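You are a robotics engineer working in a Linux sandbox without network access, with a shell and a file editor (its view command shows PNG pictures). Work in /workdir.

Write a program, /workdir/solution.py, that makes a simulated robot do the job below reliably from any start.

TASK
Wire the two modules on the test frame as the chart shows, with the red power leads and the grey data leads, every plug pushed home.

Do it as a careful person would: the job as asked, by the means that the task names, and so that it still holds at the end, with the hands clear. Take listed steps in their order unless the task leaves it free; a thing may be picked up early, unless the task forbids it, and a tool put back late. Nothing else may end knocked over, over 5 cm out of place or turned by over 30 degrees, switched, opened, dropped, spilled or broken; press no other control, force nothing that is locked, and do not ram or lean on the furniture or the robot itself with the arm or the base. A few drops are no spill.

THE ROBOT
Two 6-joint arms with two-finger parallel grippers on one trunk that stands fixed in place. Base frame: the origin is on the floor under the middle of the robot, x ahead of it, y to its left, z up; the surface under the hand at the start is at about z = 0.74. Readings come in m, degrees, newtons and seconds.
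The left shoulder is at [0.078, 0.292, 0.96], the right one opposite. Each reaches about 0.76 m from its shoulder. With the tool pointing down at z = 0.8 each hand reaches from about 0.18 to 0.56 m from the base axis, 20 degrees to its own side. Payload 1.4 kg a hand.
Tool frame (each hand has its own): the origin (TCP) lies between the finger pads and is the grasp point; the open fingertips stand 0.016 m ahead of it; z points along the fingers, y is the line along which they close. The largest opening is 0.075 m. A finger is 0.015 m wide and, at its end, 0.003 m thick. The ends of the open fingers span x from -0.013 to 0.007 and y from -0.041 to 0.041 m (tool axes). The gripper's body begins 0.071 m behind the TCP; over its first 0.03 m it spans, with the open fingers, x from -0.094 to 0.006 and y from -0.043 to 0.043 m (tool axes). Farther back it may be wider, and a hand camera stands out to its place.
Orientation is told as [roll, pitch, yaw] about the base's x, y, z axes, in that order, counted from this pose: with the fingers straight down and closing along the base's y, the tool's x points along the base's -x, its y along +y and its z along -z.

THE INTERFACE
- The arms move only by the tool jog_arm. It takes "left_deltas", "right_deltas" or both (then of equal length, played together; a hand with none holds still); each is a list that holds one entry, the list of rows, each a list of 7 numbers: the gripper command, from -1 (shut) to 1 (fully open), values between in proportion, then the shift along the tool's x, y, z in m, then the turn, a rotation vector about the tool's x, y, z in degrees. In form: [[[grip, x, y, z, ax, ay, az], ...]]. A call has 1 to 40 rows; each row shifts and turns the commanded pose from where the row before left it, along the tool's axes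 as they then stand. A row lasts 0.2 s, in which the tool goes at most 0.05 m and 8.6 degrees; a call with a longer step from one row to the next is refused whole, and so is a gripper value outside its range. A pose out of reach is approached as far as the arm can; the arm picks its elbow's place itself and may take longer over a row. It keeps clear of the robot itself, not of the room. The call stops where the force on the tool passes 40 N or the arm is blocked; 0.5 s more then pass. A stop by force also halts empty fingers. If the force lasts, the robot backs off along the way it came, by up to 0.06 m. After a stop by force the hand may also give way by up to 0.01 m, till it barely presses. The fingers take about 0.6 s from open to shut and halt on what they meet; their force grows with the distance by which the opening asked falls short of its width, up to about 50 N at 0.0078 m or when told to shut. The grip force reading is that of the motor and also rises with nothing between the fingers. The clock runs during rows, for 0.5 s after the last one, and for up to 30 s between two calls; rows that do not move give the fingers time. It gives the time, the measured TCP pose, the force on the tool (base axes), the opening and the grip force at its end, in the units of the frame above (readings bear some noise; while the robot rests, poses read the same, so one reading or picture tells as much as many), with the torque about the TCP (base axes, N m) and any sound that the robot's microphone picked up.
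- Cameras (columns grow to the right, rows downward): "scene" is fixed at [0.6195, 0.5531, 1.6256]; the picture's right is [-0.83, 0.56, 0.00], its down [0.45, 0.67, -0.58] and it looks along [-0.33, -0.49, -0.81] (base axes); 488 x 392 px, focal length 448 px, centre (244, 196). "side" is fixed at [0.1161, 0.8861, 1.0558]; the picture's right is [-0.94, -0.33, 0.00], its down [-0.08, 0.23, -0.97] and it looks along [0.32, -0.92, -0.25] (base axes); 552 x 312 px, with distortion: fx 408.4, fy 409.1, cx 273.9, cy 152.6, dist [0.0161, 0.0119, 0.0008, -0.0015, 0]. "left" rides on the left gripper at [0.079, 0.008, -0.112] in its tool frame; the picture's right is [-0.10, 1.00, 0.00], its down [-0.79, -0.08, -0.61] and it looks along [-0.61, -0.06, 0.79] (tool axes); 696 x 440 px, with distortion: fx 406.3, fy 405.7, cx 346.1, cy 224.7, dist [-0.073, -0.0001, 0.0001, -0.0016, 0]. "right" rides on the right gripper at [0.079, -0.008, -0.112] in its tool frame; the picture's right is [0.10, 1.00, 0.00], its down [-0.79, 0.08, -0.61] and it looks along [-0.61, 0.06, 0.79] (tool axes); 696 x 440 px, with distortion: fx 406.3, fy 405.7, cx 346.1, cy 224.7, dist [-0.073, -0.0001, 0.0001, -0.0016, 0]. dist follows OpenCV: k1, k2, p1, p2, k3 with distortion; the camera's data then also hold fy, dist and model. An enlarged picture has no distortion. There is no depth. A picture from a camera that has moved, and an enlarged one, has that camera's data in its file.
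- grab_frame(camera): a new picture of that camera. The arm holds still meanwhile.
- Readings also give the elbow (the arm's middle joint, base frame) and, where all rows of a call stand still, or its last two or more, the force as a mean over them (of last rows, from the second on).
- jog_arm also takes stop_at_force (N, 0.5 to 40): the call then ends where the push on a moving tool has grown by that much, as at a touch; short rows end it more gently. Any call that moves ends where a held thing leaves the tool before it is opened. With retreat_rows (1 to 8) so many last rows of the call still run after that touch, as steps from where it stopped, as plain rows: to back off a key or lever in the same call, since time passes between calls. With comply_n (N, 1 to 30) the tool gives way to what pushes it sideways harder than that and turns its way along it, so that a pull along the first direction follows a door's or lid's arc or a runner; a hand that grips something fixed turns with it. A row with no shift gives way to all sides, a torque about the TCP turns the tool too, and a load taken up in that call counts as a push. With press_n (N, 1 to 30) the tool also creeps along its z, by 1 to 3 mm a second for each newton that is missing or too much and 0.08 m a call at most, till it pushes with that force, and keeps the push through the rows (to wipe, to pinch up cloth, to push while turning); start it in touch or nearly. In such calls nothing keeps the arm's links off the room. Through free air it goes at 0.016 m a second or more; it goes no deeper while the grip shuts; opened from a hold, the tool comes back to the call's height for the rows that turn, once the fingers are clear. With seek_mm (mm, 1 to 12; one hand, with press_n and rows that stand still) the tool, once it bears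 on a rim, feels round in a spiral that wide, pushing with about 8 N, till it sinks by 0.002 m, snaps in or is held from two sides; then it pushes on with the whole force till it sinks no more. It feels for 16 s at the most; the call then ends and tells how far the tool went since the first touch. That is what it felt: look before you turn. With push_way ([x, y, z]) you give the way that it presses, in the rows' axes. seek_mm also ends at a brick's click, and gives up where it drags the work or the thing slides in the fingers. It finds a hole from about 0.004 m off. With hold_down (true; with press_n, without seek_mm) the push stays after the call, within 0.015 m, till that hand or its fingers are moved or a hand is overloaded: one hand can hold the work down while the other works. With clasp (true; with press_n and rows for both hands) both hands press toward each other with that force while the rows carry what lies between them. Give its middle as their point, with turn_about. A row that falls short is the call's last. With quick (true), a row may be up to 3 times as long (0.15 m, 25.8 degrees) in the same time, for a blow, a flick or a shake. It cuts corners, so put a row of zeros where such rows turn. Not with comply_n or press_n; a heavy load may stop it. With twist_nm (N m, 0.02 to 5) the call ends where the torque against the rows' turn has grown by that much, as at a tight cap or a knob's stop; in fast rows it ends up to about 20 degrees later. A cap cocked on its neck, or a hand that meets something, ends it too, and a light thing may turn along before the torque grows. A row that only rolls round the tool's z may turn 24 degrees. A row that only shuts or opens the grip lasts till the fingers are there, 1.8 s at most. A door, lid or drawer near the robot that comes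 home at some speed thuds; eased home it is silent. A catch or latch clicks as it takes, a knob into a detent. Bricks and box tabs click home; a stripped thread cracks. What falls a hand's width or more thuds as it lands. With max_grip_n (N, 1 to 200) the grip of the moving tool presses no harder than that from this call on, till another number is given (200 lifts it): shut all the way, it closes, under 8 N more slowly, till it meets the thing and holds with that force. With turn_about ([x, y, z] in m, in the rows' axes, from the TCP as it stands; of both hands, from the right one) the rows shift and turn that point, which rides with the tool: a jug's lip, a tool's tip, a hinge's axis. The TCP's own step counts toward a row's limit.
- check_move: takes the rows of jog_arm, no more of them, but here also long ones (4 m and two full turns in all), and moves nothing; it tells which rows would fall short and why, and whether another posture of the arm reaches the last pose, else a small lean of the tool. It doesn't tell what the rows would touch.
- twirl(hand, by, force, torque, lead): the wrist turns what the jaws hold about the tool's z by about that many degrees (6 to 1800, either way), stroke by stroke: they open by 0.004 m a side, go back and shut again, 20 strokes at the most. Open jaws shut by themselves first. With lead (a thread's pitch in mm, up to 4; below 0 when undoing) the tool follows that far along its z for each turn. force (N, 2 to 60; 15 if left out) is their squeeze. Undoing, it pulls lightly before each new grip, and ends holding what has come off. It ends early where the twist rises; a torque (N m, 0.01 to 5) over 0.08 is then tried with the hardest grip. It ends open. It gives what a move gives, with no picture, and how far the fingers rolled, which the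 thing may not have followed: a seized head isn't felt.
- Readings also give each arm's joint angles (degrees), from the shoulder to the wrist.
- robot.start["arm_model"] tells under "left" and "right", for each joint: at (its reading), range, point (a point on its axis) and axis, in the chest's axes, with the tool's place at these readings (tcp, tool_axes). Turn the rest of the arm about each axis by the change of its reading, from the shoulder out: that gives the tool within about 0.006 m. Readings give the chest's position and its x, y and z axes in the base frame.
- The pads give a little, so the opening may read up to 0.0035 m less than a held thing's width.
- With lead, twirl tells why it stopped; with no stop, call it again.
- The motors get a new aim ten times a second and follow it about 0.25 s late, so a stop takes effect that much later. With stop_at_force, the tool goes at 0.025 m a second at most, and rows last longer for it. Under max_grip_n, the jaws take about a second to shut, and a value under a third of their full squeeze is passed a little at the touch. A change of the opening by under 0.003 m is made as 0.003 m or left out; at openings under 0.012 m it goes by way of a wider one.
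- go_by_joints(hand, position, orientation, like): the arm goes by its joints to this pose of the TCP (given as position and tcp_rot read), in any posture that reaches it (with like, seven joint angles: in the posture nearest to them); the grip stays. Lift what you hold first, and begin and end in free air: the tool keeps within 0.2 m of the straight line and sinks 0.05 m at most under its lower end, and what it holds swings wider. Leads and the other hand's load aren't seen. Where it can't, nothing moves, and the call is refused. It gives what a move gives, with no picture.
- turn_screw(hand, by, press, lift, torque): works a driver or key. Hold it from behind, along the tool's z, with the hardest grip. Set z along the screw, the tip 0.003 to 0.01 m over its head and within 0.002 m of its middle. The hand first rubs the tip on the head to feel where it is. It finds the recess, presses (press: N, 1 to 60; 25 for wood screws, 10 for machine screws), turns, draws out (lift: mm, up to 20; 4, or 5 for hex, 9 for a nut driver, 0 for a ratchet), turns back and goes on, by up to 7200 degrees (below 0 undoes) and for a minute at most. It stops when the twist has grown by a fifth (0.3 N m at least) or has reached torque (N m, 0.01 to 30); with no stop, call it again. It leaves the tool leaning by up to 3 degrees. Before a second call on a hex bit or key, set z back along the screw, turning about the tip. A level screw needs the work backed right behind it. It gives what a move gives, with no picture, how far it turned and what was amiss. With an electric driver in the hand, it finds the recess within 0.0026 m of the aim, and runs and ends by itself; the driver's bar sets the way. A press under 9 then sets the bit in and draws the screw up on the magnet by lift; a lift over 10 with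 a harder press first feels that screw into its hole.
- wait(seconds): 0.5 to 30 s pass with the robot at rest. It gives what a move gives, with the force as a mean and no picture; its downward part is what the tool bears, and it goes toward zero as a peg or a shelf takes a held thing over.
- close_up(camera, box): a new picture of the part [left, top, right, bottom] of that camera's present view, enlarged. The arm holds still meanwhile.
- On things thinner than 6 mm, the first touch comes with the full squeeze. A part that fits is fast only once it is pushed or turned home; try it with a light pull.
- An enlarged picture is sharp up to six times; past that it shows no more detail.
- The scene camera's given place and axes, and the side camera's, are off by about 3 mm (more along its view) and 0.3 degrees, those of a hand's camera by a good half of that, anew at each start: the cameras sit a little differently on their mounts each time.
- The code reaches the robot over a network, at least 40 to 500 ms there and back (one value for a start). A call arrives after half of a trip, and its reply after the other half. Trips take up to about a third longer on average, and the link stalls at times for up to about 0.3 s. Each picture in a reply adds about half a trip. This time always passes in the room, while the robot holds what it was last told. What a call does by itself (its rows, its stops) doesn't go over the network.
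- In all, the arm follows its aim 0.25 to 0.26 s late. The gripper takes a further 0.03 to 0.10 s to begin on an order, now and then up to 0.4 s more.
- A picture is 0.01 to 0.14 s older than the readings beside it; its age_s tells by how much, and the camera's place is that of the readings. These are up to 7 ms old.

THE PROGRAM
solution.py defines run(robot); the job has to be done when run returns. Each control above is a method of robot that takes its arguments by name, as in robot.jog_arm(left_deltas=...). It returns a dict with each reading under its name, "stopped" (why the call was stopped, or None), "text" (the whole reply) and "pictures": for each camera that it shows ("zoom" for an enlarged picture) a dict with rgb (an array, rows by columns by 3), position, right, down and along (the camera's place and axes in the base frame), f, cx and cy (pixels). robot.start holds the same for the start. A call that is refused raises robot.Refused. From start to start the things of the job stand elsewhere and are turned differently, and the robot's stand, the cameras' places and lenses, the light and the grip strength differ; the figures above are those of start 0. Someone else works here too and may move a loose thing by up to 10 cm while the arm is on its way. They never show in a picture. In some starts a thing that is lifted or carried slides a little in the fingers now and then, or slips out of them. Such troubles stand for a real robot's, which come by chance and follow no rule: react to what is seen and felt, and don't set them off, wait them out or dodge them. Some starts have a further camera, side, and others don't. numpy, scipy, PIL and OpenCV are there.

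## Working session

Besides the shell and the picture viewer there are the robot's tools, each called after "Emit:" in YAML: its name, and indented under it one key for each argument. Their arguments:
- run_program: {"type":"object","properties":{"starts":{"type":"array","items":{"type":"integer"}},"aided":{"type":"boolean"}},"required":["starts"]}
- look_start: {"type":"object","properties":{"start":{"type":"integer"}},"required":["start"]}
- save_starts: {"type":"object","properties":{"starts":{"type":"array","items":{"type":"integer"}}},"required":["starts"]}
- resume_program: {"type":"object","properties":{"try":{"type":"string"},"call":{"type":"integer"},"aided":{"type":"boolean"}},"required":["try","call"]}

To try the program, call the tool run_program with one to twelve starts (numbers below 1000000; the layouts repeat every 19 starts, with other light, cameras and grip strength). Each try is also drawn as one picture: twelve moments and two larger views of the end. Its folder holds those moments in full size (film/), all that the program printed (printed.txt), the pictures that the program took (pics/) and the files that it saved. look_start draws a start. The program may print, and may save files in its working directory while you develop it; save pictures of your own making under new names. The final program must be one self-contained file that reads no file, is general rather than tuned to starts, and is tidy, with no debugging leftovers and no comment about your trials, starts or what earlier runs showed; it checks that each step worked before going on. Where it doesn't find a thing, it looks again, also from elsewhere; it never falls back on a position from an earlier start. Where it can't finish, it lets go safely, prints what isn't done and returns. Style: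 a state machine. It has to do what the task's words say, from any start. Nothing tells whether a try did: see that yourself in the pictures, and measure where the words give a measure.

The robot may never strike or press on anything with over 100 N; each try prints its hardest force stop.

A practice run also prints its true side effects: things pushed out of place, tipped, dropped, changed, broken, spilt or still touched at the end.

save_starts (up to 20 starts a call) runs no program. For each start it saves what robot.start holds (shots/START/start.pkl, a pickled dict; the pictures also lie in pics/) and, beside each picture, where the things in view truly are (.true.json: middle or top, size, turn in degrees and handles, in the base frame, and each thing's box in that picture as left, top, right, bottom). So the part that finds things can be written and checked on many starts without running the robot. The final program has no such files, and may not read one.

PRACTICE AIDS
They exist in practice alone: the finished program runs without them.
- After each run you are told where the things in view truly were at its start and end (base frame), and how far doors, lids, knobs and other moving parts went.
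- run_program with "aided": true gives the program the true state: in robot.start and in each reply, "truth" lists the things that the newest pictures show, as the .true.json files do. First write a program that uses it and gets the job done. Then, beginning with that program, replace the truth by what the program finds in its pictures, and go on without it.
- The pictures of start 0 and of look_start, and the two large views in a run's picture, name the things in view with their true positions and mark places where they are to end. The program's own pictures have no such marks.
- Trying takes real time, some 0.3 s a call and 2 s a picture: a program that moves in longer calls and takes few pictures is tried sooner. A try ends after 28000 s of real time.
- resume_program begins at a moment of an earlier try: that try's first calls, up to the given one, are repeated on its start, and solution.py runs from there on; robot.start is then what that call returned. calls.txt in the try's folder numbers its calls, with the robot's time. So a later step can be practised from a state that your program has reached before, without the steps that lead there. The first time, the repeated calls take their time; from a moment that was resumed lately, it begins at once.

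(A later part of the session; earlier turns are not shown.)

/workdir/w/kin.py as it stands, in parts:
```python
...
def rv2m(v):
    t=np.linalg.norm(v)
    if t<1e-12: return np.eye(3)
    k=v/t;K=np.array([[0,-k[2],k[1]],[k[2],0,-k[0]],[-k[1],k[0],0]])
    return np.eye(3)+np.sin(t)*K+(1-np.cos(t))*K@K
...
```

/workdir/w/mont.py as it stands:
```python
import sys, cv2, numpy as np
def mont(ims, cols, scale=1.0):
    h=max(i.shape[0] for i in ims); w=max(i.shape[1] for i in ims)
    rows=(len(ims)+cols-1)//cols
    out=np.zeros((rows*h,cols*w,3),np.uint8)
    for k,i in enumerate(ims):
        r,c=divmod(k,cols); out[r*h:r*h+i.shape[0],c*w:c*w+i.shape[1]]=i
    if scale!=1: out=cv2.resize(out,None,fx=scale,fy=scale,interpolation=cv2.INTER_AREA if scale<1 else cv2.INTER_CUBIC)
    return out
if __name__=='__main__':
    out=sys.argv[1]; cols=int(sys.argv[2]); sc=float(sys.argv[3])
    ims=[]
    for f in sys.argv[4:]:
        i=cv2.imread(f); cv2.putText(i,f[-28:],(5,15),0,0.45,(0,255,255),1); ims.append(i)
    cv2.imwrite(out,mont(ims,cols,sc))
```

Emit:
run_program:
  starts: [0,4,9]

```text
start 0: the program ran to its end; ended at 85 s after 72 calls; force stops 0; side effects: none; picture: runs/003_start0/film.png
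truly, at the start (base frame, m): red power lead middle [0.411, 0.375, 0.743]; power plug middle [0.296, 0.388, 0.746], turned -86.0 degrees; power plug middle [0.299, 0.346, 0.746], turned -86.0 degrees; red power lead middle [0.39, 0.228, 0.743]; power plug middle [0.293, 0.249, 0.746], turned -116.0 degrees; power plug middle [0.274, 0.212, 0.746], turned -116.0 degrees; grey data lead middle [0.495, -0.204, 0.743]; data plug middle [0.387, -0.182, 0.746], turned -99.0 degrees; data plug middle [0.381, -0.223, 0.746], turned -99.0 degrees; grey data lead middle [0.336, -0.208, 0.744]; data plug middle [0.247, -0.153, 0.746], turned -64.0 degrees; data plug middle [0.266, -0.19, 0.746], turned -64.0 degrees; wiring chart middle [0.71, -0.032, 0.873], turned -102.0 degrees
truly, at the end (base frame, m): red power lead middle [0.411, 0.375, 0.743]; power plug middle [0.296, 0.388, 0.746], turned -86.0 degrees; power plug middle [0.299, 0.346, 0.746], turned -86.0 degrees; red power lead middle [0.39, 0.228, 0.743]; power plug middle [0.293, 0.249, 0.746], turned -116.0 degrees; power plug middle [0.274, 0.212, 0.746], turned -116.0 degrees; grey data lead middle [0.495, -0.204, 0.743]; data plug middle [0.387, -0.182, 0.746], turned -99.0 degrees; data plug middle [0.381, -0.223, 0.746], turned -99.0 degrees; grey data lead middle [0.336, -0.208, 0.744]; data plug middle [0.247, -0.153, 0.746], turned -64.0 degrees; data plug middle [0.266, -0.19, 0.746], turned -64.0 degrees; power supply middle [0.525, 0.625, 0.755], turned -87.0 degrees
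5, -0.0031, 0.8587] [0.5, -50.2, -0.6] F [1.7, -1.8, 0.5] op 0.075 0.1 None
left want [0.35 0.1  0.86] got [0.3498, 0.1015, 0.8583] [-0.1, -49.6, 10.4] F [2.1, -1.9, -0.6] op 0.075 0.1 None
left want [0.42 0.1  0.86] got [0.4195, 0.1023, 0.8609] [0.2, -44.7, -15.0] F [-2.0, 1.0, 0.8] op 0.075 0.1 None
left want [0.33 0.12 0.95] got [0.3296, 0.1187, 0.9504] [0.2, 9.7, -0.2] F [-3.0, 1.8, -1.0] op 0.075 0.1 None
left want [0.28 0.36 0.98] got [0.2801, 0.3596, 0.9785] [-0.2, 0.0, 0.1] F [-0.5, -0.2, -1.7] op 0.075 0.1 None
right want [ 0.33 -0.12  0.95] got [0.3301, -0.1211, 0.9513] [0.3, 9.8, 0.5] F [-2.6, -1.6, -0.6] op 0.075 0.0 None
right want [ 0.33 -0.05  0.9 ] got [0.3281, -0.0501, 0.8999] [0.0, 15.2, -0.1] F [-5.6, -4.2, -0.5] op 0.075 0.0 None
right want [ 0.36 -0.    0.86] got [0.3606, 0.0006, 0.8598] [0.0, 15.2, -0.2] F [-3.3, -2.9, -0.4] op 0.075 0.1 None
right want [ 0.4  -0.08  0.85] got [0.4013, -0.079, 0.8495] [0.2, 14.9, -0.2] F [-5.9, -2.4, -0.3] op 0.075 0.1 None
right want [ 0.36 -0.2   0.85] got [0.3594, -0.1992, 0.8497] [0.2, 20.3, 30.0] F [3.3, 2.1, 0.3] op 0.075 0.1 None
right want [ 0.33 -0.22  0.9 ] got [0.33, -0.2203, 0.8998] [19.8, 9.8, 0.3] F [2.6, -0.5, 0.0] op 0.075 0.0 None
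right want [ 0.3  -0.15  0.9 ] got [0.2999, -0.1495, 0.9009] [0.1, 9.9, 59.8] F [-1.4, -1.3, 0.7] op 0.075 0.1 None
right want [ 0.38 -0.15  0.9 ] got [0.3797, -0.1501, 0.8999] [-0.1, -0.1, -39.6] F [2.5, 0.7, 1.0] op 0.075 0.1 None
right want [ 0.42 -0.    0.9 ] got [0.4202, 0.0013, 0.9014] [0.4, -20.1, -0.3] F [-3.0, -3.3, -1.1] op 0.075 0.0 None
right want [ 0.42 -0.05  0.87] got [0.4195, -0.0499, 0.8681] [-0.3, -34.9, 0.2] F [4.9, 4.0, 0.1] op 0.075 0.2 None
right want [ 0.42 -0.05  0.85] got [0.4204, -0.0514, 0.8511] [-0.1, -49.9, 0.0] F [1.1, 1.6, -0.5] op 0.075 0.1 None
right want [0.42 0.05 0.85] got [0.4202, 0.0502, 0.8514] [0.0, -50.1, 0.4] F [-2.3, -2.8, -1.1] op 0.075 0.1 None
right want [ 0.35 -0.    0.86] got [0.3503, 0.003, 0.8582] [0.4, -50.2, -0.3] F [2.1, 2.9, 0.0] op 0.075 0.1 None
right want [ 0.35 -0.1   0.86] got [0.3471, -0.1026, 0.8608] [-0.4, -50.0, -10.0] F [0.9, 1.8, 0.2] op 0.075 0.0 None
right want [ 0.42 -0.1   0.86] got [0.4223, -0.0993, 0.8615] [-0.1, -45.2, 14.8] F [0.3, 0.2, 0.0] op 0.075 0.0 None
right want [ 0.33 -0.12  0.95] got [0.3304, -0.1213, 0.9504] [-0.2, 10.1, 0.4] F [4.4, 3.1, 1.0] op 0.075 0.1 None
right want [ 0.28 -0.36  0.98] got [0.2802, -0.3603, 0.9792] [0.2, 0.1, -0.5] F [-0.5, -0.3, 0.1] op 0.075 0.2 None

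start 4: the program ran to its end; ended at 91 s after 72 calls; force stops 0; side effects: none; picture: runs/003_start4/film.png
truly, at the start (base frame, m): red power lead middle [0.52, 0.306, 0.743]; power plug middle [0.416, 0.358, 0.746], turned -106.0 degrees; power plug middle [0.404, 0.318, 0.746], turned -106.0 degrees; red power lead middle [0.586, 0.239, 0.743]; power plug middle [0.47, 0.25, 0.746], turned -85.0 degrees; power plug middle [0.474, 0.208, 0.746], turned -85.0 degrees; grey data lead middle [0.382, -0.2, 0.745]; data plug middle [0.297, -0.143, 0.746], turned -60.0 degrees; data plug middle [0.319, -0.179, 0.746], turned -60.0 degrees; grey data lead middle [0.514, -0.418, 0.743]; data plug middle [0.426, -0.342, 0.746], turned -121.0 degrees; data plug middle [0.405, -0.378, 0.746], turned -121.0 degrees
truly, at the end (base frame, m): red power lead middle [0.52, 0.306, 0.743]; power plug middle [0.416, 0.358, 0.746], turned -106.0 degrees; power plug middle [0.404, 0.318, 0.746], turned -106.0 degrees; red power lead middle [0.586, 0.239, 0.743]; power plug middle [0.47, 0.25, 0.746], turned -85.0 degrees; power plug middle [0.474, 0.208, 0.746], turned -85.0 degrees; grey data lead middle [0.382, -0.2, 0.745]; data plug middle [0.297, -0.143, 0.746], turned -60.0 degrees; data plug middle [0.319, -0.179, 0.746], turned -60.0 degrees; grey data lead middle [0.514, -0.418, 0.743]; data plug middle [0.426, -0.342, 0.746], turned -121.0 degrees; data plug middle [0.405, -0.378, 0.746], turned -121.0 degrees; relay middle [0.405, 0.495, 0.752], turned -89.0 degrees; fuse middle [0.325, 0.545, 0.752], turned -87.0 degrees; power supply middle [0.575, 0.575, 0.755], turned -87.0 degrees
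t [0.3505, -0.0011, 0.8586] [-0.7, -50.0, 0.6] F [1.2, -2.1, -0.5] op 0.075 0.1 None
left want [0.35 0.1  0.86] got [0.3476, 0.1007, 0.8614] [0.8, -50.2, 9.6] F [1.3, -2.7, -1.0] op 0.075 0.0 None
left want [0.42 0.1  0.86] got [0.4218, 0.1008, 0.8611] [-0.5, -45.1, -14.2] F [-0.2, -1.7, 2.5] op 0.075 0.0 None
left want [0.33 0.12 0.95] got [0.3293, 0.1213, 0.9493] [0.2, 9.8, -0.6] F [-2.8, 0.7, -0.1] op 0.075 0.0 None
left want [0.28 0.36 0.98] got [0.2792, 0.3582, 0.9799] [0.1, 0.2, 0.6] F [3.1, 0.5, 1.4] op 0.075 0.0 None
right want [ 0.33 -0.12  0.95] got [0.3307, -0.1199, 0.9514] [0.2, 9.8, 0.1] F [-2.4, -1.2, -1.4] op 0.075 0.1 None
right want [ 0.33 -0.05  0.9 ] got [0.33, -0.0509, 0.8995] [-0.1, 15.0, 0.0] F [-3.4, -1.7, -0.6] op 0.075 0.0 None
right want [ 0.36 -0.    0.86] got [0.3604, 0.0008, 0.8611] [0.0, 14.9, 0.0] F [-3.2, -2.8, -0.9] op 0.075 0.0 None
right want [ 0.4  -0.08  0.85] got [0.3992, -0.079, 0.8487] [0.0, 15.2, -0.3] F [3.8, 2.7, -0.7] op 0.075 0.2 None
right want [ 0.36 -0.2   0.85] got [0.3595, -0.2005, 0.8494] [0.2, 20.2, 29.8] F [2.7, 0.6, -1.5] op 0.075 0.1 None
right want [ 0.33 -0.22  0.9 ] got [0.3316, -0.2214, 0.8995] [19.9, 10.0, 0.5] F [2.8, 0.1, 0.1] op 0.075 0.1 None
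right want [ 0.3  -0.15  0.9 ] got [0.2994, -0.1483, 0.9004] [0.1, 9.7, 59.8] F [-3.2, -1.4, -0.2] op 0.075 0.1 None
right want [ 0.38 -0.15  0.9 ] got [0.38, -0.1507, 0.9008] [-0.1, 0.0, -39.7] F [-1.6, -0.5, -1.4] op 0.075 0.1 None
right want [ 0.42 -0.    0.9 ] got [0.4203, 0.0001, 0.9002] [0.2, -20.1, -0.3] F [2.3, 1.6, 0.8] op 0.075 0.2 None
right want [ 0.42 -0.05  0.87] got [0.42, -0.0499, 0.869] [-0.2, -34.9, 0.3] F [1.4, 2.5, 0.0] op 0.075 0.0 None
right want [ 0.42 -0.05  0.85] got [0.4204, -0.0498, 0.8506] [0.0, -49.8, -0.2] F [1.6, 0.7, 0.5] op 0.075 0.1 None
right want [0.42 0.05 0.85] got [0.42, 0.0496, 0.851] [-0.1, -50.3, 0.3] F [-1.7, -2.6, 0.2] op 0.075 0.1 None
right want [ 0.35 -0.    0.86] got [0.3497, -0.0006, 0.8578] [-0.5, -50.1, 0.6] F [1.3, 1.9, -0.5] op 0.075 0.1 None
right want [ 0.35 -0.1   0.86] got [0.3499, -0.0989, 0.8597] [-0.2, -49.9, -10.0] F [1.6, 1.9, 0.0] op 0.075 0.1 None
right want [ 0.42 -0.1   0.86] got [0.4199, -0.1017, 0.8614] [0.8, -45.5, 14.2] F [-1.3, 0.1, -0.1] op 0.075 0.1 None
right want [ 0.33 -0.12  0.95] got [0.331, -0.1197, 0.9497] [-0.3, 10.1, 0.0] F [-2.8, -1.1, -0.7] op 0.075 0.1 None
right want [ 0.28 -0.36  0.98] got [0.2789, -0.3594, 0.9797] [0.0, 0.2, -0.4] F [-1.5, 1.7, -1.6] op 0.075 0.1 None

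start 9: the program ran to its end; ended at 80 s after 72 calls; force stops 0; side effects: none; picture: runs/003_start9/film.png
truly, at the start (base frame, m): red power lead middle [0.353, 0.358, 0.743]; power plug middle [0.239, 0.335, 0.746], turned -68.0 degrees; power plug middle [0.255, 0.296, 0.746], turned -68.0 degrees; red power lead middle [0.283, 0.173, 0.745]; power plug middle [0.218, 0.141, 0.746], turned -111.0 degrees; power plug middle [0.203, 0.101, 0.746], turned -111.0 degrees; grey data lead middle [0.363, -0.203, 0.743]; data plug middle [0.244, -0.204, 0.746], turned -65.0 degrees; data plug middle [0.262, -0.242, 0.746], turned -65.0 degrees; grey data lead middle [0.481, -0.403, 0.743]; data plug middle [0.383, -0.341, 0.746], turned -112.0 degrees; data plug middle [0.368, -0.38, 0.746], turned -112.0 degrees; wiring chart middle [0.676, 0.027, 0.873], turned -84.0 degrees
truly, at the end (base frame, m): red power lead middle [0.353, 0.358, 0.743]; power plug middle [0.239, 0.335, 0.746], turned -68.0 degrees; power plug middle [0.255, 0.296, 0.746], turned -68.0 degrees; red power lead middle [0.283, 0.173, 0.745]; power plug middle [0.218, 0.141, 0.746], turned -111.0 degrees; power plug middle [0.203, 0.101, 0.746], turned -111.0 degrees; grey data lead middle [0.363, -0.203, 0.743]; data plug middle [0.244, -0.204, 0.746], turned -65.0 degrees; data plug middle [0.262, -0.242, 0.746], turned -65.0 degrees; grey data lead middle [0.481, -0.403, 0.743]; data plug middle [0.383, -0.341, 0.746], turned -112.0 degrees; data plug middle [0.368, -0.38, 0.746], turned -112.0 degrees; relay middle [0.305, 0.495, 0.752], turned -89.0 degrees; power supply middle [0.475, 0.575, 0.755], turned -87.0 degrees
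ot [0.3463, 0.0002, 0.8567] [0.9, -49.6, -0.6] F [1.0, -2.4, -1.0] op 0.075 0.0 None
left want [0.35 0.1  0.86] got [0.349, 0.0999, 0.8619] [-0.4, -50.4, 10.6] F [1.3, -1.7, -0.8] op 0.075 0.0 None
left want [0.42 0.1  0.86] got [0.4213, 0.099, 0.8616] [-0.4, -45.7, -14.5] F [-2.6, 1.3, -1.6] op 0.075 0.1 None
left want [0.33 0.12 0.95] got [0.332, 0.119, 0.9499] [0.1, 10.3, -0.2] F [-7.1, 1.8, -1.5] op 0.075 0.1 None
left want [0.28 0.36 0.98] got [0.2807, 0.3623, 0.9802] [0.1, 0.3, 0.0] F [3.5, 1.4, 2.0] op 0.075 0.1 None
right want [ 0.33 -0.12  0.95] got [0.33, -0.1181, 0.954] [0.1, 9.8, 0.1] F [-2.5, -1.4, -0.4] op 0.075 0.0 None
right want [ 0.33 -0.05  0.9 ] got [0.3294, -0.0515, 0.8986] [-0.1, 15.0, 0.1] F [-1.8, -1.8, 0.3] op 0.075 0.0 None
right want [ 0.36 -0.    0.86] got [0.3662, 0.0034, 0.8589] [1.0, 13.6, 0.3] F [-5.3, -4.5, -1.3] op 0.075 0.2 None
right want [ 0.4  -0.08  0.85] got [0.3945, -0.0822, 0.8506] [-0.9, 16.6, -0.9] F [-4.1, -2.1, -0.4] op 0.075 0.1 None
right want [ 0.36 -0.2   0.85] got [0.3587, -0.199, 0.8503] [0.1, 20.1, 30.3] F [2.7, 1.7, -0.6] op 0.075 0.1 None
right want [ 0.33 -0.22  0.9 ] got [0.3313, -0.2219, 0.9003] [19.9, 9.9, 0.2] F [-2.8, 1.1, -0.9] op 0.075 0.0 None
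right want [ 0.3  -0.15  0.9 ] got [0.3001, -0.1495, 0.9006] [0.2, 9.9, 59.9] F [1.8, 0.6, -0.6] op 0.075 0.0 None
right want [ 0.38 -0.15  0.9 ] got [0.3796, -0.1493, 0.9006] [-0.1, -0.2, -39.7] F [3.1, 1.6, 0.2] op 0.075 0.1 None
right want [ 0.42 -0.    0.9 ] got [0.4221, -0.0009, 0.901] [0.4, -20.2, -0.5] F [-3.2, -3.3, -0.4] op 0.075 0.0 None
right want [ 0.42 -0.05  0.87] got [0.4195, -0.0505, 0.8683] [-0.3, -34.7, 0.4] F [2.5, 2.5, -0.5] op 0.075 0.0 None
right want [ 0.42 -0.05  0.85] got [0.4206, -0.0506, 0.8504] [0.1, -49.8, -0.3] F [1.9, 1.0, -0.3] op 0.075 0.0 None
right want [0.42 0.05 0.85] got [0.4213, 0.0501, 0.8512] [0.3, -50.3, 0.0] F [3.9, 4.3, -1.4] op 0.075 0.0 None
right want [ 0.35 -0.    0.86] got [0.3492, 0.0, 0.8597] [-0.5, -49.8, 0.4] F [1.0, 1.9, -1.0] op 0.075 0.0 None
right want [ 0.35 -0.1   0.86] got [0.3493, -0.1003, 0.8595] [0.1, -50.0, -10.3] F [0.9, 0.7, -0.2] op 0.075 0.0 None
right want [ 0.42 -0.1   0.86] got [0.4196, -0.099, 0.8605] [0.1, -45.5, 15.0] F [1.7, 1.3, 1.2] op 0.075 0.1 None
right want [ 0.33 -0.12  0.95] got [0.3306, -0.1197, 0.9507] [-0.3, 10.1, 0.1] F [-2.9, -1.5, -1.7] op 0.075 0.0 None
right want [ 0.28 -0.36  0.98] got [0.279, -0.3619, 0.9808] [0.2, 0.3, -0.3] F [3.5, -0.1, 1.4] op 0.075 0.0 None
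```

```bash
cd /workdir; python3 -c "
import pickle,cv2,sys
sys.path.insert(0,'w')
from mont import mont
L=pickle.load(open('runs/003_start0/log.pkl','rb'))
ims=[L[i]['pic']['rgb'][:,:,::-1].copy() for i in (1,3,4,5,13,14)]
cv2.imwrite('w/a.png',mont(ims,2))
print(len(L))
"
```

```text
36
```

View /workdir/w/a.png

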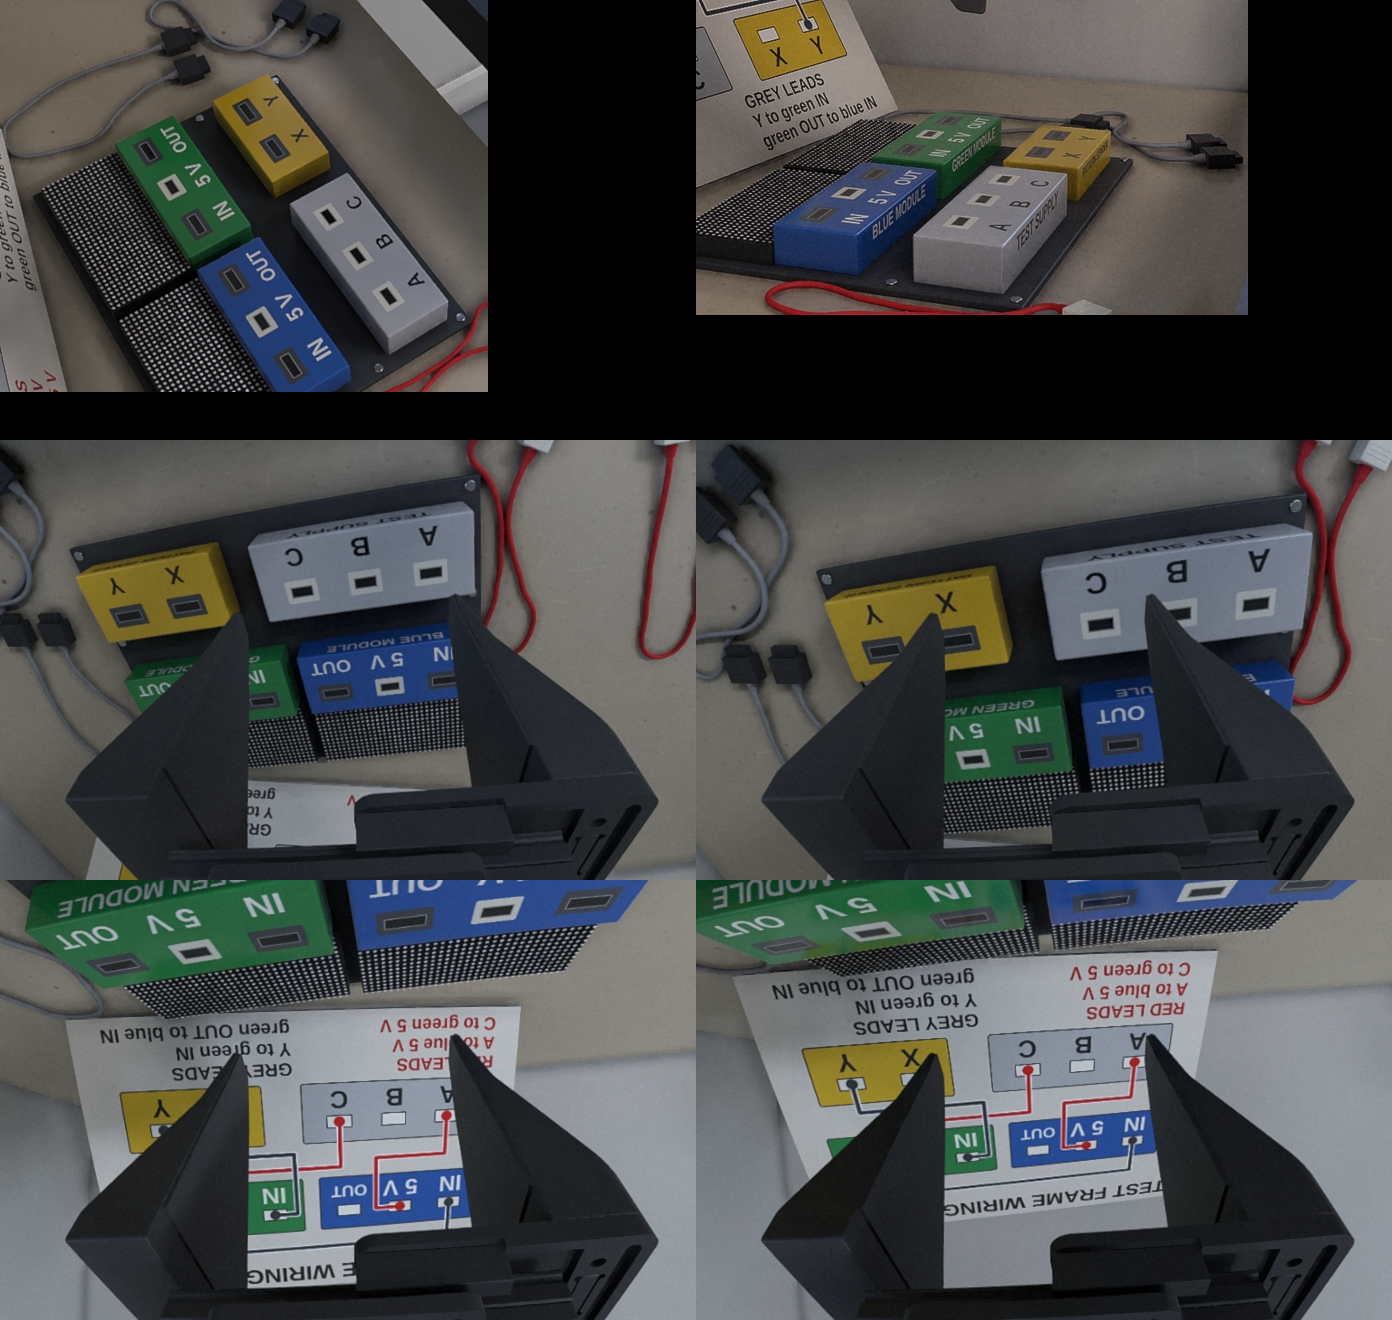

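```bash
cd /workdir; cat > w/geo.py <<'E'
import numpy as np, cv2
class Cam:
    def __init__(s,p):
        s.rgb=p['rgb'];s.h,s.w=s.rgb.shape[:2]
        R=np.array([p['right'],p['down'],p['along']],float).T
        u,_,vt=np.linalg.svd(R);s.R=u@vt;s.t=np.array(p['position'],float)
        s.K=np.array([[p['f'],0,p['cx']],[0,p.get('fy',p['f']),p['cy']],[0,0,1.]])
        s.d=np.array(p.get('dist',np.zeros(5)),float)
    def pix(s,Q):
        z=np.maximum(Q[...,2],1e-4);x=Q[...,0]/z;y=Q[...,1]/z
        r=np.minimum(x*x+y*y,2.0);k1,k2,p1,p2,k3=s.d;g=1+r*(k1+r*(k2+r*k3))
        xd=x*g+2*p1*x*y+p2*(r+2*x*x);yd=y*g+p1*(r+2*y*y)+2*p2*x*y
        return np.stack([s.K[0,0]*xd+s.K[0,2],s.K[1,1]*yd+s.K[1,2]],-1)
    def proj(s,P): return s.pix((np.asarray(P)-s.t)@s.R)
    def ray(s,uv):
        n=cv2.undistortPoints(np.array(uv,float).reshape(-1,1,2),s.K,s.d).reshape(-1,2)
        return np.c_[n,np.ones(len(n))]@s.R.T
    def onz(s,uv,z):
        r=s.ray(uv);return s.t+r*((z-s.t[2])/r[:,2])[:,None]
def tri(obs):
    A=np.zeros((3,3));b=np.zeros(3)
    for c,uv in obs:
        r=c.ray(uv)[0];r/=np.linalg.norm(r);M=np.eye(3)-np.outer(r,r);A+=M;b+=M@c.t
    return np.linalg.solve(A,b)
E
python3 -c "
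import pickle,cv2,sys
sys.path.insert(0,'w')
from geo import *
np.set_printoptions(precision=4,suppress=True)
L=pickle.load(open('runs/003_start0/log.pkl','rb'))
a=Cam(L[1]['pic']);b=Cam(L[3]['pic'])
P={}
for n,u,v in [('A',(388,296),(265,221)),('C',(329,215),(305,180)),('b5',(262,321),(151,192)),('bI',(291,365),(123,214)),('g5',(171,187),(233,134)),('X',(275,148),(344,152)),('screw',(461,317),(321,299))]:
    P[n]=tri([(a,u),(b,v)]);print(n,P[n],a.proj(P[n])-u)
d=P['A']-P['C'];print(np.degrees(np.arctan2(d[1],d[0]))-90,np.linalg.norm(d))
yaw=np.arctan2(d[1],d[0])-np.pi/2
ex=np.array([np.cos(yaw),np.sin(yaw),0]);ey=np.array([-np.sin(yaw),np.cos(yaw),0])
o=P['A'].copy()
X,Y=np.meshgrid(np.arange(200,-60,-.25),np.arange(50,-230,-.25),indexing='ij')
W=o+X[...,None]*1e-3*ex+Y[...,None]*1e-3*ey
uv=a.proj(W).astype(np.float32)
im=cv2.remap(a.rgb[:,:,::-1],uv[...,0]-.5,uv[...,1]-.5,cv2.INTER_CUBIC)
im=np.clip(im*1.6,0,255).astype(np.uint8)
for x in range(-60,200,20): cv2.line(im,(0,(200-x)*4),(15,(200-x)*4),(0,255,255));cv2.putText(im,str(x),(18,(200-x)*4+4),0,.4,(0,255,255))
for y in range(-220,60,20): cv2.line(im,((50-y)*4,0),((50-y)*4,15),(0,255,255));cv2.putText(im,str(y),((50-y)*4-10,28),0,.4,(0,255,255))
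cv2.imwrite('w/a.png',im)
"
```

```text
A [0.3715 0.1612 0.7786] [-0.5151  1.172 ]
C [0.3722 0.0662 0.7789] [-1.4647  3.0735]
b5 [0.4714 0.122  0.7758] [-0.8932  2.2086]
bI [0.4712 0.169  0.7748] [-0.7256  1.9159]
g5 [ 0.4718 -0.0421  0.7748] [-0.5446  1.1477]
X [ 0.3713 -0.0295  0.7724] [-0.5202  1.0173]
screw [0.321  0.1981 0.7454] [-0.6204  1.4148]
0.3814319724936297 0.09499582542427067
```

View /workdir/w/a.png

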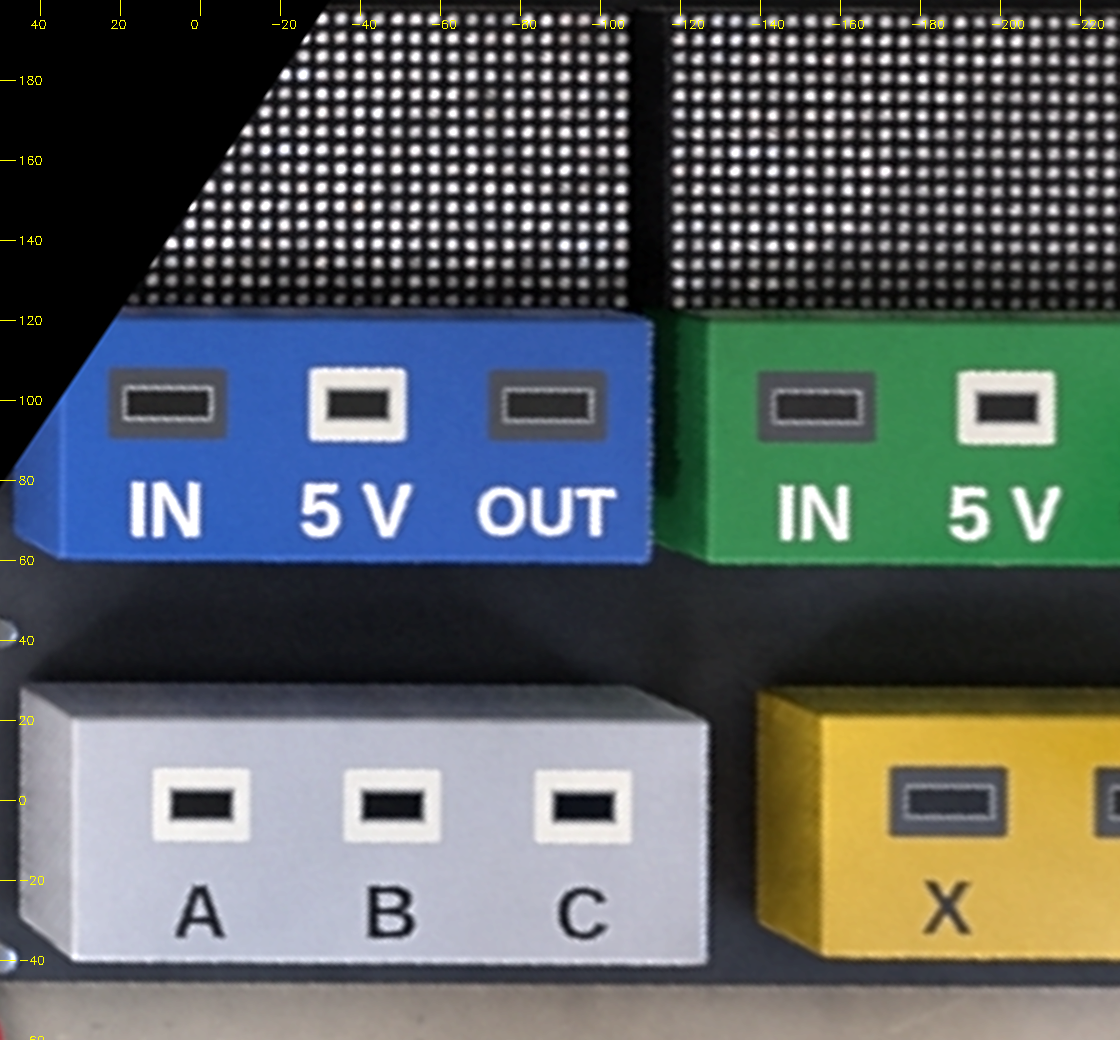

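```bash
cd /workdir; cat > w/fr.py <<'E'
import numpy as np, cv2, pickle, sys
sys.path.insert(0,'/workdir/w')
from geo import *; from kin import *
# params (mm): frame origin = midway between modules in y, near row x=0, z=table
G0=dict(zs=40,zp=34,zm=36,xs=0,xp=0,xm=100,ys=74,ds=48,yp=-93,dp=25,yb=82,yg=-82,dm=48,
  pw=12,ph=9,dw=15,dh=9,phw=7.3,phh=3.8,dhw=10.3,dhh=3.8,
  s_x0=-40,s_x1=20,s_w=80,p_x0=-40,p_x1=20,p_w=55,m_x0=60,m_x1=120,m_w=75,f_x0=-55,f_y=167,zf=6)
def model(g):
    S=[]  # p0,p1,outward normal, polarity (+1 outside brighter, -1 darker, 0 any), weight
    def rect(x0,x1,y0,y1,z,pol,w,cut=1.0,sides=(0,1,2,3)):
        e=[((x0,y0+cut),(x0,y1-cut),(-1,0)),((x1,y0+cut),(x1,y1-cut),(1,0)),((x0+cut,y0),(x1-cut,y0),(0,-1)),((x0+cut,y1),(x1-cut,y1),(0,1))]
        for i in sides:
            a,b,n=e[i];S.append([*a,z,*b,z,*n,0,pol,w])
    def sock(x,y,z,k,pol):
        w,h,hw,hh=[g[k+n] for n in('w','h','hw','hh')]
        rect(x-h,x+h,y-w,y+w,z,pol,1,2);rect(x-hh,x+hh,y-hw,y+hw,z,1,.5)
    for i in(-1,0,1): sock(g['xs'],g['ys']+i*g['ds'],g['zs'],'p',-1)
    for i in(-1,1): sock(g['xp'],g['yp']+i*g['dp'],g['zp'],'d',1)
    for y in(g['yb'],g['yg']):
        for i in(-1,0,1): sock(g['xm'],y+i*g['dm'],g['zm'],'d' if i else 'p',0 if i else -1)
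    rect(g['s_x0'],g['s_x1'],g['ys']-g['s_w'],g['ys']+g['s_w'],g['zs'],0,.3,4)
    rect(g['p_x0'],g['p_x1'],g['yp']-g['p_w'],g['yp']+g['p_w'],g['zp'],0,.3,4)
    for y in(g['yb'],g['yg']): rect(g['m_x0'],g['m_x1'],y-g['m_w'],y+g['m_w'],g['zm'],0,.3,4)
    rect(g['f_x0'],100,-g['f_y'],g['f_y'],g['zf'],1,.3,4,(0,2,3))
    return np.array(S,float)
N=np.maximum(2,np.round(np.linalg.norm(model(G0)[:,:3]-model(G0)[:,3:6],axis=1)/6)).astype(int)
IDX=np.repeat(np.arange(len(N)),N);FR=np.concatenate([(np.arange(n)+.5)/n for n in N])
def samples(g):
    S=model(g)[IDX];P=S[:,:3]+(S[:,3:6]-S[:,:3])*FR[:,None];T=S[:,3:6]-S[:,:3];T/=np.linalg.norm(T,axis=1)[:,None]
    return P*1e-3,T,S[:,6:9],S[:,9],S[:,10]
def samp(img,uv):
    uv=(uv-.5).astype(np.float32);sh=uv.shape[:-1];uv=uv.reshape(sh[0],-1,2)
    return cv2.remap(img,uv[...,0],uv[...,1],cv2.INTER_LINEAR,borderMode=cv2.BORDER_REPLICATE).reshape(*sh,-1)
def geom(c,R,t,P,T,Nn):
    Q=P@R.T+t;u=c.pix(Q);tt=c.pix(Q+T@R.T*1e-3)-u;ln=np.linalg.norm(tt,axis=1);tt/=ln[:,None]+1e-9
    n=np.c_[-tt[:,1],tt[:,0]];o=c.pix(Q+Nn@R.T*1e-3)-u;n*=np.sign((n*o).sum(1))[:,None]
    return Q,u,tt,n,ln
def measure(c,img,u,tt,n,ln,pol,rng):
    s=np.arange(-rng-1,rng+1.01,.5)
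    k=np.linspace(-1,1,5)
    uv=u[:,None,None]+s[None,:,None,None]*n[:,None,None]+(k[None,None,:,None]*1.5*ln[:,None,None,None])*tt[:,None,None]
    pr=samp(img,uv).mean(2);d=pr[:,4:]-pr[:,:-4];s=s[2:-2]
    m=np.linalg.norm(d,axis=2);m=np.where(pol[:,None]*d.sum(2)<0,0,m)
    pk=(m[:,1:-1]>=m[:,:-2])&(m[:,1:-1]>m[:,2:])
    sc=np.where(pk,np.sqrt(m[:,1:-1])*np.exp(-.5*(s[1:-1]/(.7*rng))**2),0);j=sc.argmax(1)+1;i=np.arange(len(u))
    a,b,cc=m[i,j-1],m[i,j],m[i,j+1];off=s[j]+.25*(a-cc)/np.minimum(a-2*b+cc,-1e-6)
    ok=(sc.max(1)>0)&(b>6)&(u[:,0]>3)&(u[:,0]<c.w-3)&(u[:,1]>3)&(u[:,1]<c.h-3)
    return off,ok,b
def fingermask(c):
    m=np.zeros((440,696),np.uint8)
    return m
def fit(c,img,R,t,g,ranges,mask=None):
    P,T,Nn,pol,W=samples(g)
    for rng in ranges:
        Q,u,tt,n,ln=geom(c,R,t,P,T,Nn);off,ok,b=measure(c,img,u,tt,n,ln,pol,rng);ok&=Q[:,2]>.03
        if mask is not None: ok&=samp(mask,u[:,None])[:,0,0]<.5
        tgt=u+off[:,None]*n
        for it in range(4):
            Q=P@R.T+t;u2=c.pix(Q);r=((tgt-u2)*n).sum(1);cen=Q[ok].mean(0)
            gq=np.stack([((c.pix(Q+e*1e-5)-u2)*n).sum(1)/1e-5 for e in np.eye(3)],1)
            J=np.c_[np.cross(Q-cen,gq),gq];w=ok*W/(1+(r/max(.4,rng/5))**2)**2
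            d=np.linalg.solve(J.T@(J*w[:,None])+np.diag([30]*3+[300]*3),J.T@(w*r));dR=rv2m(d[:3]);R=dR@R;t=dR@(t-cen)+cen+d[3:]
    return R,t,dict(ok=ok,tgt=tgt,n=n,r=r,w=w)
def coarse(c,img,R,t,g,mask=None,span=70):
    P,T,Nn,pol,W=samples(g)
    gr=cv2.GaussianBlur(img,(0,0),1.5);gx=cv2.Sobel(gr,-1,1,0)/8;gy=cv2.Sobel(gr,-1,0,1)/8
    if mask is not None: gx*=1-mask[...,None];gy*=1-mask[...,None]
    best=(-1,)
    sh=np.stack(np.meshgrid(np.arange(-span,span+1,2),np.arange(-span,span+1,2)),-1).reshape(-1,2)
    G=np.dstack([gx.sum(2),gy.sum(2)])
    for a in np.radians(np.arange(-6,6.1,1.5)):
      for sc in(.97,1,1.03):
        Rz=rv2m(np.array([0,0,a]));R2=Rz@R;t2=Rz@t*[1,1,sc]
        Q,u,tt,n,ln=geom(c,R2,t2,P,T,Nn);k=(pol!=0)&(Q[:,2]>.03)&(W>.4)
        uv=np.round(u[k][None]+sh[:,None]).astype(int);ins=(uv[...,0]>=0)&(uv[...,0]<c.w)&(uv[...,1]>=0)&(uv[...,1]<c.h)
        v=G[np.clip(uv[...,1],0,c.h-1),np.clip(uv[...,0],0,c.w-1)]
        s=(np.clip((v*n[k]).sum(2)*pol[k],-25,25)*ins).sum(1);j=s.argmax()
        if s[j]>best[0]:
            vis=ins[j];cen=u[k][vis].mean(0) if vis.any() else np.array([c.w/2,c.h/2]);best=(s[j],R2,t2,sh[j],cen)
    _,R,t,s,cen=best
    r=c.ray([cen,cen+s])@c.R;r/=np.linalg.norm(r,axis=1)[:,None];dR=rv2m(np.cross(r[0],r[1]))
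    return dR@R,dR@t
def draw(c,R,t,g,info=None):
    im=np.clip(c.rgb[:,:,::-1]*1.3,0,255).astype(np.uint8).copy()
    for s in model(g):
        Q=np.array([s[:3],s[3:6]])*1e-3@R.T+t
        if Q[:,2].min()<.03: continue
        u=((c.pix(Q)-.5)*8).astype(int);cv2.line(im,tuple(map(int,u[0])),tuple(map(int,u[1])),(255,0,255),1,cv2.LINE_AA,3)
    return im
def handmask(h):
    m=np.zeros((440,696),np.float32)
    pts=np.array([(55,440),(60,355),(95,305),(200,205),(232,165),(250,172),(256,400),(350,398),(350,345),(455,335),(443,150),(462,148),(495,200),(605,280),(665,360),(665,440)])
    if h=='right': pts[:,0]=692-pts[:,0]
    cv2.fillPoly(m,[pts],1);return cv2.dilate(m,np.ones((13,13)))
E
cat > w/ba.py <<'E'
from fr import *
from mont import mont
np.set_printoptions(precision=4,suppress=True,linewidth=200)
def Rz(a): return rv2m(np.array([0,0,np.radians(a)]))
def findframe(c):
    # colour template search on the box-top plane
    X,Y=np.meshgrid(np.arange(.15,.7,.002),np.arange(-.4,.45,.002),indexing='ij')
    im=samp(c.rgb.astype(np.float32),c.proj(np.dstack([X,Y,0*X+.777])));s=im.sum(2)+30;r,g,b=[im[...,i]/s for i in range(3)]
    F=[np.clip(b-r,0,.2),np.clip(g-np.maximum(r,b),0,.1)*2,np.clip(np.minimum(r,g)-b-.1,0,.2)];best=(-9,)
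    for a in range(-24,25,2):
        x,y=np.meshgrid(np.arange(-80,160,2),np.arange(-200,200,2),indexing='ij');ca,sa=np.cos(np.radians(a)),np.sin(np.radians(a));u=x*ca+y*sa;v=-x*sa+y*ca
        tot=0
        for f,(cx,cy,hx,hy) in zip(F,[(90,82,30,75),(90,-82,30,75),(-10,-93,30,55)]):
            t=((abs(u-cx)<hx)&(abs(v-cy)<hy)).astype(np.float32);t-=t.mean();tot=tot+cv2.matchTemplate(f.astype(np.float32),t,cv2.TM_CCORR)
        i,j=np.unravel_index(tot.argmax(),tot.shape)
        if tot.max()>best[0]: best=(tot.max(),.15+i*.002+.08,-.4+j*.002+.2,a)
    return best[1:]
if __name__=='__main__':
  obs=[];ims=[]
  for s in(0,4,9):
    L=pickle.load(open(f'/workdir/runs/003_start{s}/log.pkl','rb'))
    x,y,a=findframe(Cam(L[0]['pic']));print(s,x,y,a)
    for e in L:
        if e['cam'] in('scene','side') and e['box'] is None: continue
        c=Cam(e['pic']);img=c.rgb.astype(np.float32);R=c.R.T@Rz(a);t=c.R.T@(np.array([x,y,.74])-c.t)
        m=handmask(e['cam']) if e['cam'] in('left','right') else None
        R,t=coarse(c,img,R,t,G0,m,50 if m is not None else 16)
        R,t,info=fit(c,img,R,t,G0,(8,6,4,3,3),m)
        obs.append(dict(s=s,e=e,R=R,t=t,info=info,F=(x,y,a)));ims.append(draw(c,R,t,G0))
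        cv2.putText(ims[-1],'%d %d %.0f'%(len(obs)-1,info['ok'].sum(),info['w'].sum()),(10,30),0,1,(0,255,255),2)
  pickle.dump(obs,open('/workdir/w/obs.pkl','wb'))
  cv2.imwrite('/workdir/w/a.png',mont(ims[:18],4,.5))
E
cd w; time python3 ba.py
```

```text
0 0.37400000000000005 0.045999999999999985 2
4 0.426 -0.008000000000000007 2
9 0.312 -0.010000000000000009 2
real	1m41.575s
user	1m37.743s
sys	0m3.762s
```

View /workdir/w/a.png

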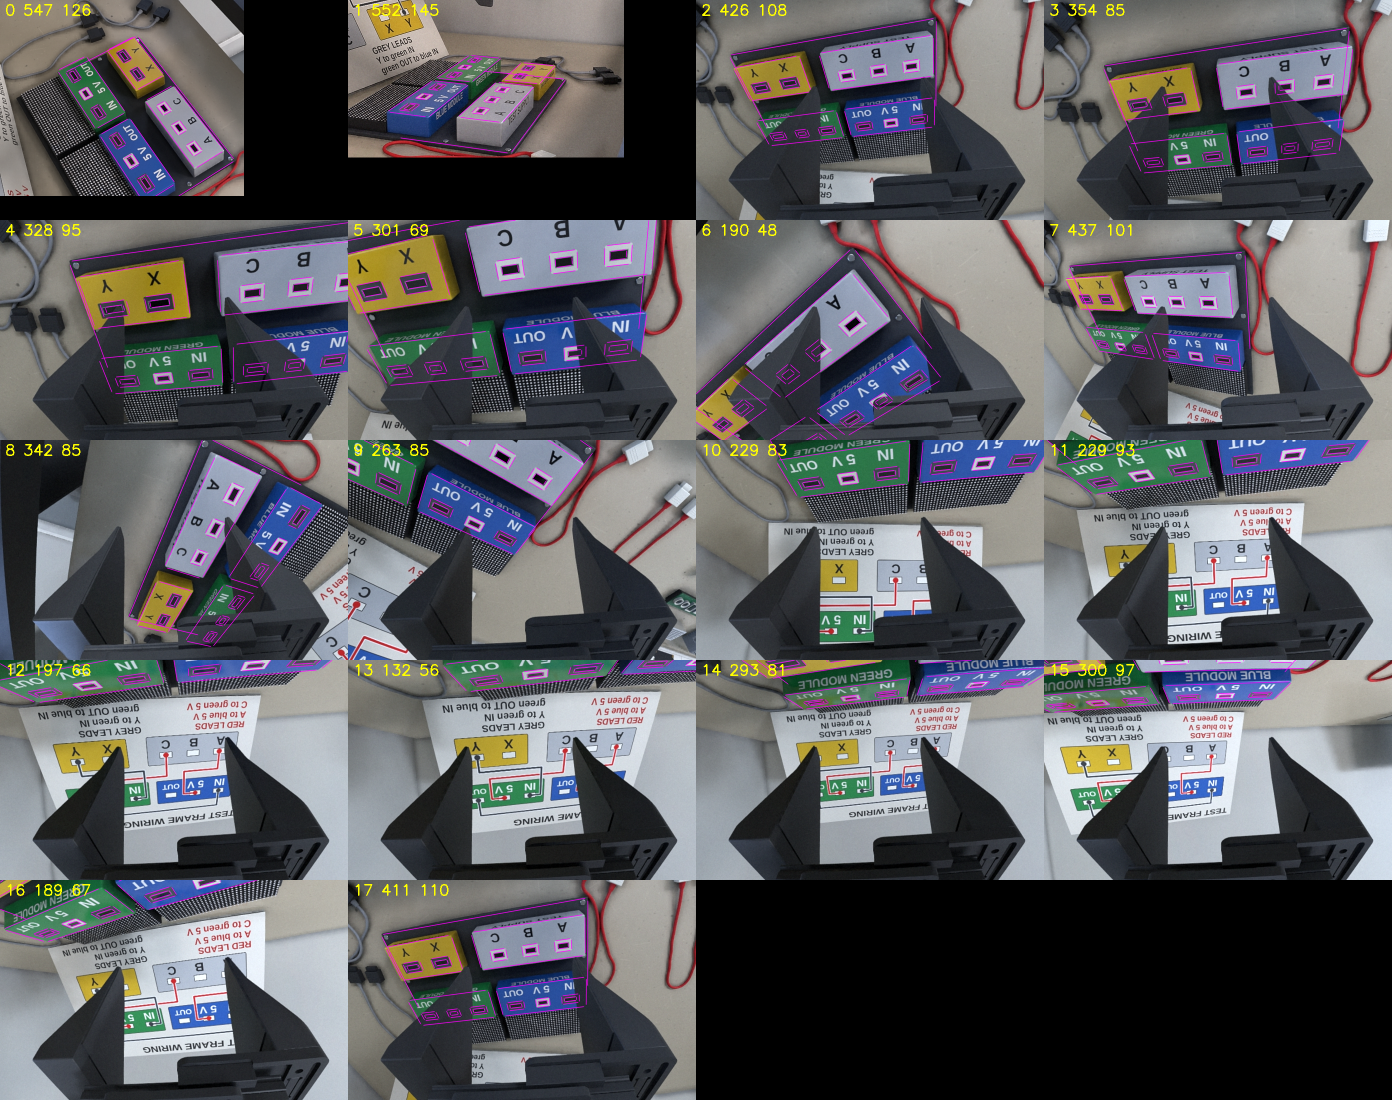

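```bash
cd /workdir/w; cat > ba2.py <<'E'
from ba import *
obs=pickle.load(open('obs.pkl','rb'))
g=dict(G0);fixed=('xs','zs','ds','yb');keys=[k for k in g if k not in fixed]
for it in range(7):
    P0=samples(g)[0];W=samples(g)[4];dP=[samples({**g,k:g[k]+1})[0]-P0 for k in keys]
    H=np.eye(len(keys))*.5;b=np.zeros(len(keys));tw=0
    for o in obs:
        c=Cam(o['e']['pic']);m=handmask(o['e']['cam']) if o['e']['cam'] in('left','right') else None
        o['R'],o['t'],f=fit(c,c.rgb.astype(np.float32),o['R'],o['t'],g,(6,4,3) if it<3 else (3,2.5),m);o['info']=f
        if f['w'].sum()<40: continue
        Q=P0@o['R'].T+o['t'];u=c.pix(Q);n=f['n'];r=((f['tgt']-u)*n).sum(1)
        gq=np.stack([((c.pix(Q+e*1e-5)-u)*n).sum(1)/1e-5 for e in np.eye(3)],1)
        w=f['ok']*W/(1+(r/(2 if it<3 else .8))**2)**2;tw+=f['w'].sum()
        Jp=np.c_[np.cross(Q-Q.mean(0),gq),gq];Jg=np.stack([((d@o['R'].T)*gq).sum(1) for d in dP],1)
        sw=np.sqrt(w)[:,None];Jp*=sw;Jg=Jg*sw;r=r*sw[:,0]
        Pr=np.linalg.pinv(Jp);Jg-=Jp@(Pr@Jg);r-=Jp@(Pr@r);H+=Jg.T@Jg;b+=Jg.T@r
    d=np.linalg.solve(H,b)
    for k,x in zip(keys,d): g[k]+=x
    print(it,round(tw),np.abs(d).max())
print({k:round(float(v),2) for k,v in g.items()})
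pickle.dump((obs,g),open('obs2.pkl','wb'))
for o in obs:
    if o['e']['cam'] in('scene','side'):
        c=Cam(o['e']['pic']);print(o['s'],o['e']['cam'],c.R@o['t']+c.t,Rot.from_matrix(c.R@o['R']).as_euler('xyz',degrees=True))
E
time python3 ba2.py
```

```text
0 7598 1.1068638584089456
1 8806 0.650820795658358
2 9209 0.327457722904311
3 8798 0.12161012972631449
4 8928 0.17092352459749308
5 9025 0.19251505996030815
6 9070 0.1825503170991892
{'zs': 40.0, 'zp': 33.94, 'zm': 36.26, 'xs': 0.0, 'xp': 0.04, 'xm': 100.03, 'ys': 74.95, 'ds': 48.0, 'yp': -94.87, 'dp': 25.97, 'yb': 82.0, 'yg': -81.87, 'dm': 47.97, 'pw': 12.11, 'ph': 9.13, 'dw': 15.05, 'dh': 9.03, 'phw': 7.76, 'phh': 3.64, 'dhw': 10.27, 'dhh': 3.18, 's_x0': -40.24, 's_x1': 21.34, 's_w': 79.73, 'p_x0': -40.12, 'p_x1': 21.4, 'p_w': 57.1, 'm_x0': 59.6, 'm_x1': 121.21, 'm_w': 74.68, 'f_x0': -56.72, 'f_y': 167.6, 'zf': 6.12}
0 scene [0.3692 0.0357 0.7336] [-0.0459  0.1322  0.0912]
0 side [0.3732 0.0366 0.7367] [ 0.0364 -0.0406  0.0022]
4 scene [ 0.4211 -0.0157  0.7414] [-0.417   0.1023  0.0783]
4 side [ 0.4254 -0.0097  0.7388] [-0.0429  0.0446  0.0168]
9 scene [ 0.3136 -0.0073  0.7448] [ 0.0781  0.7002 -0.2415]
9 side [ 0.3248 -0.0046  0.7386] [ 0.1906 -0.3599  1.1858]
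real	0m18.555s
user	0m17.413s
sys	0m0.887s
```

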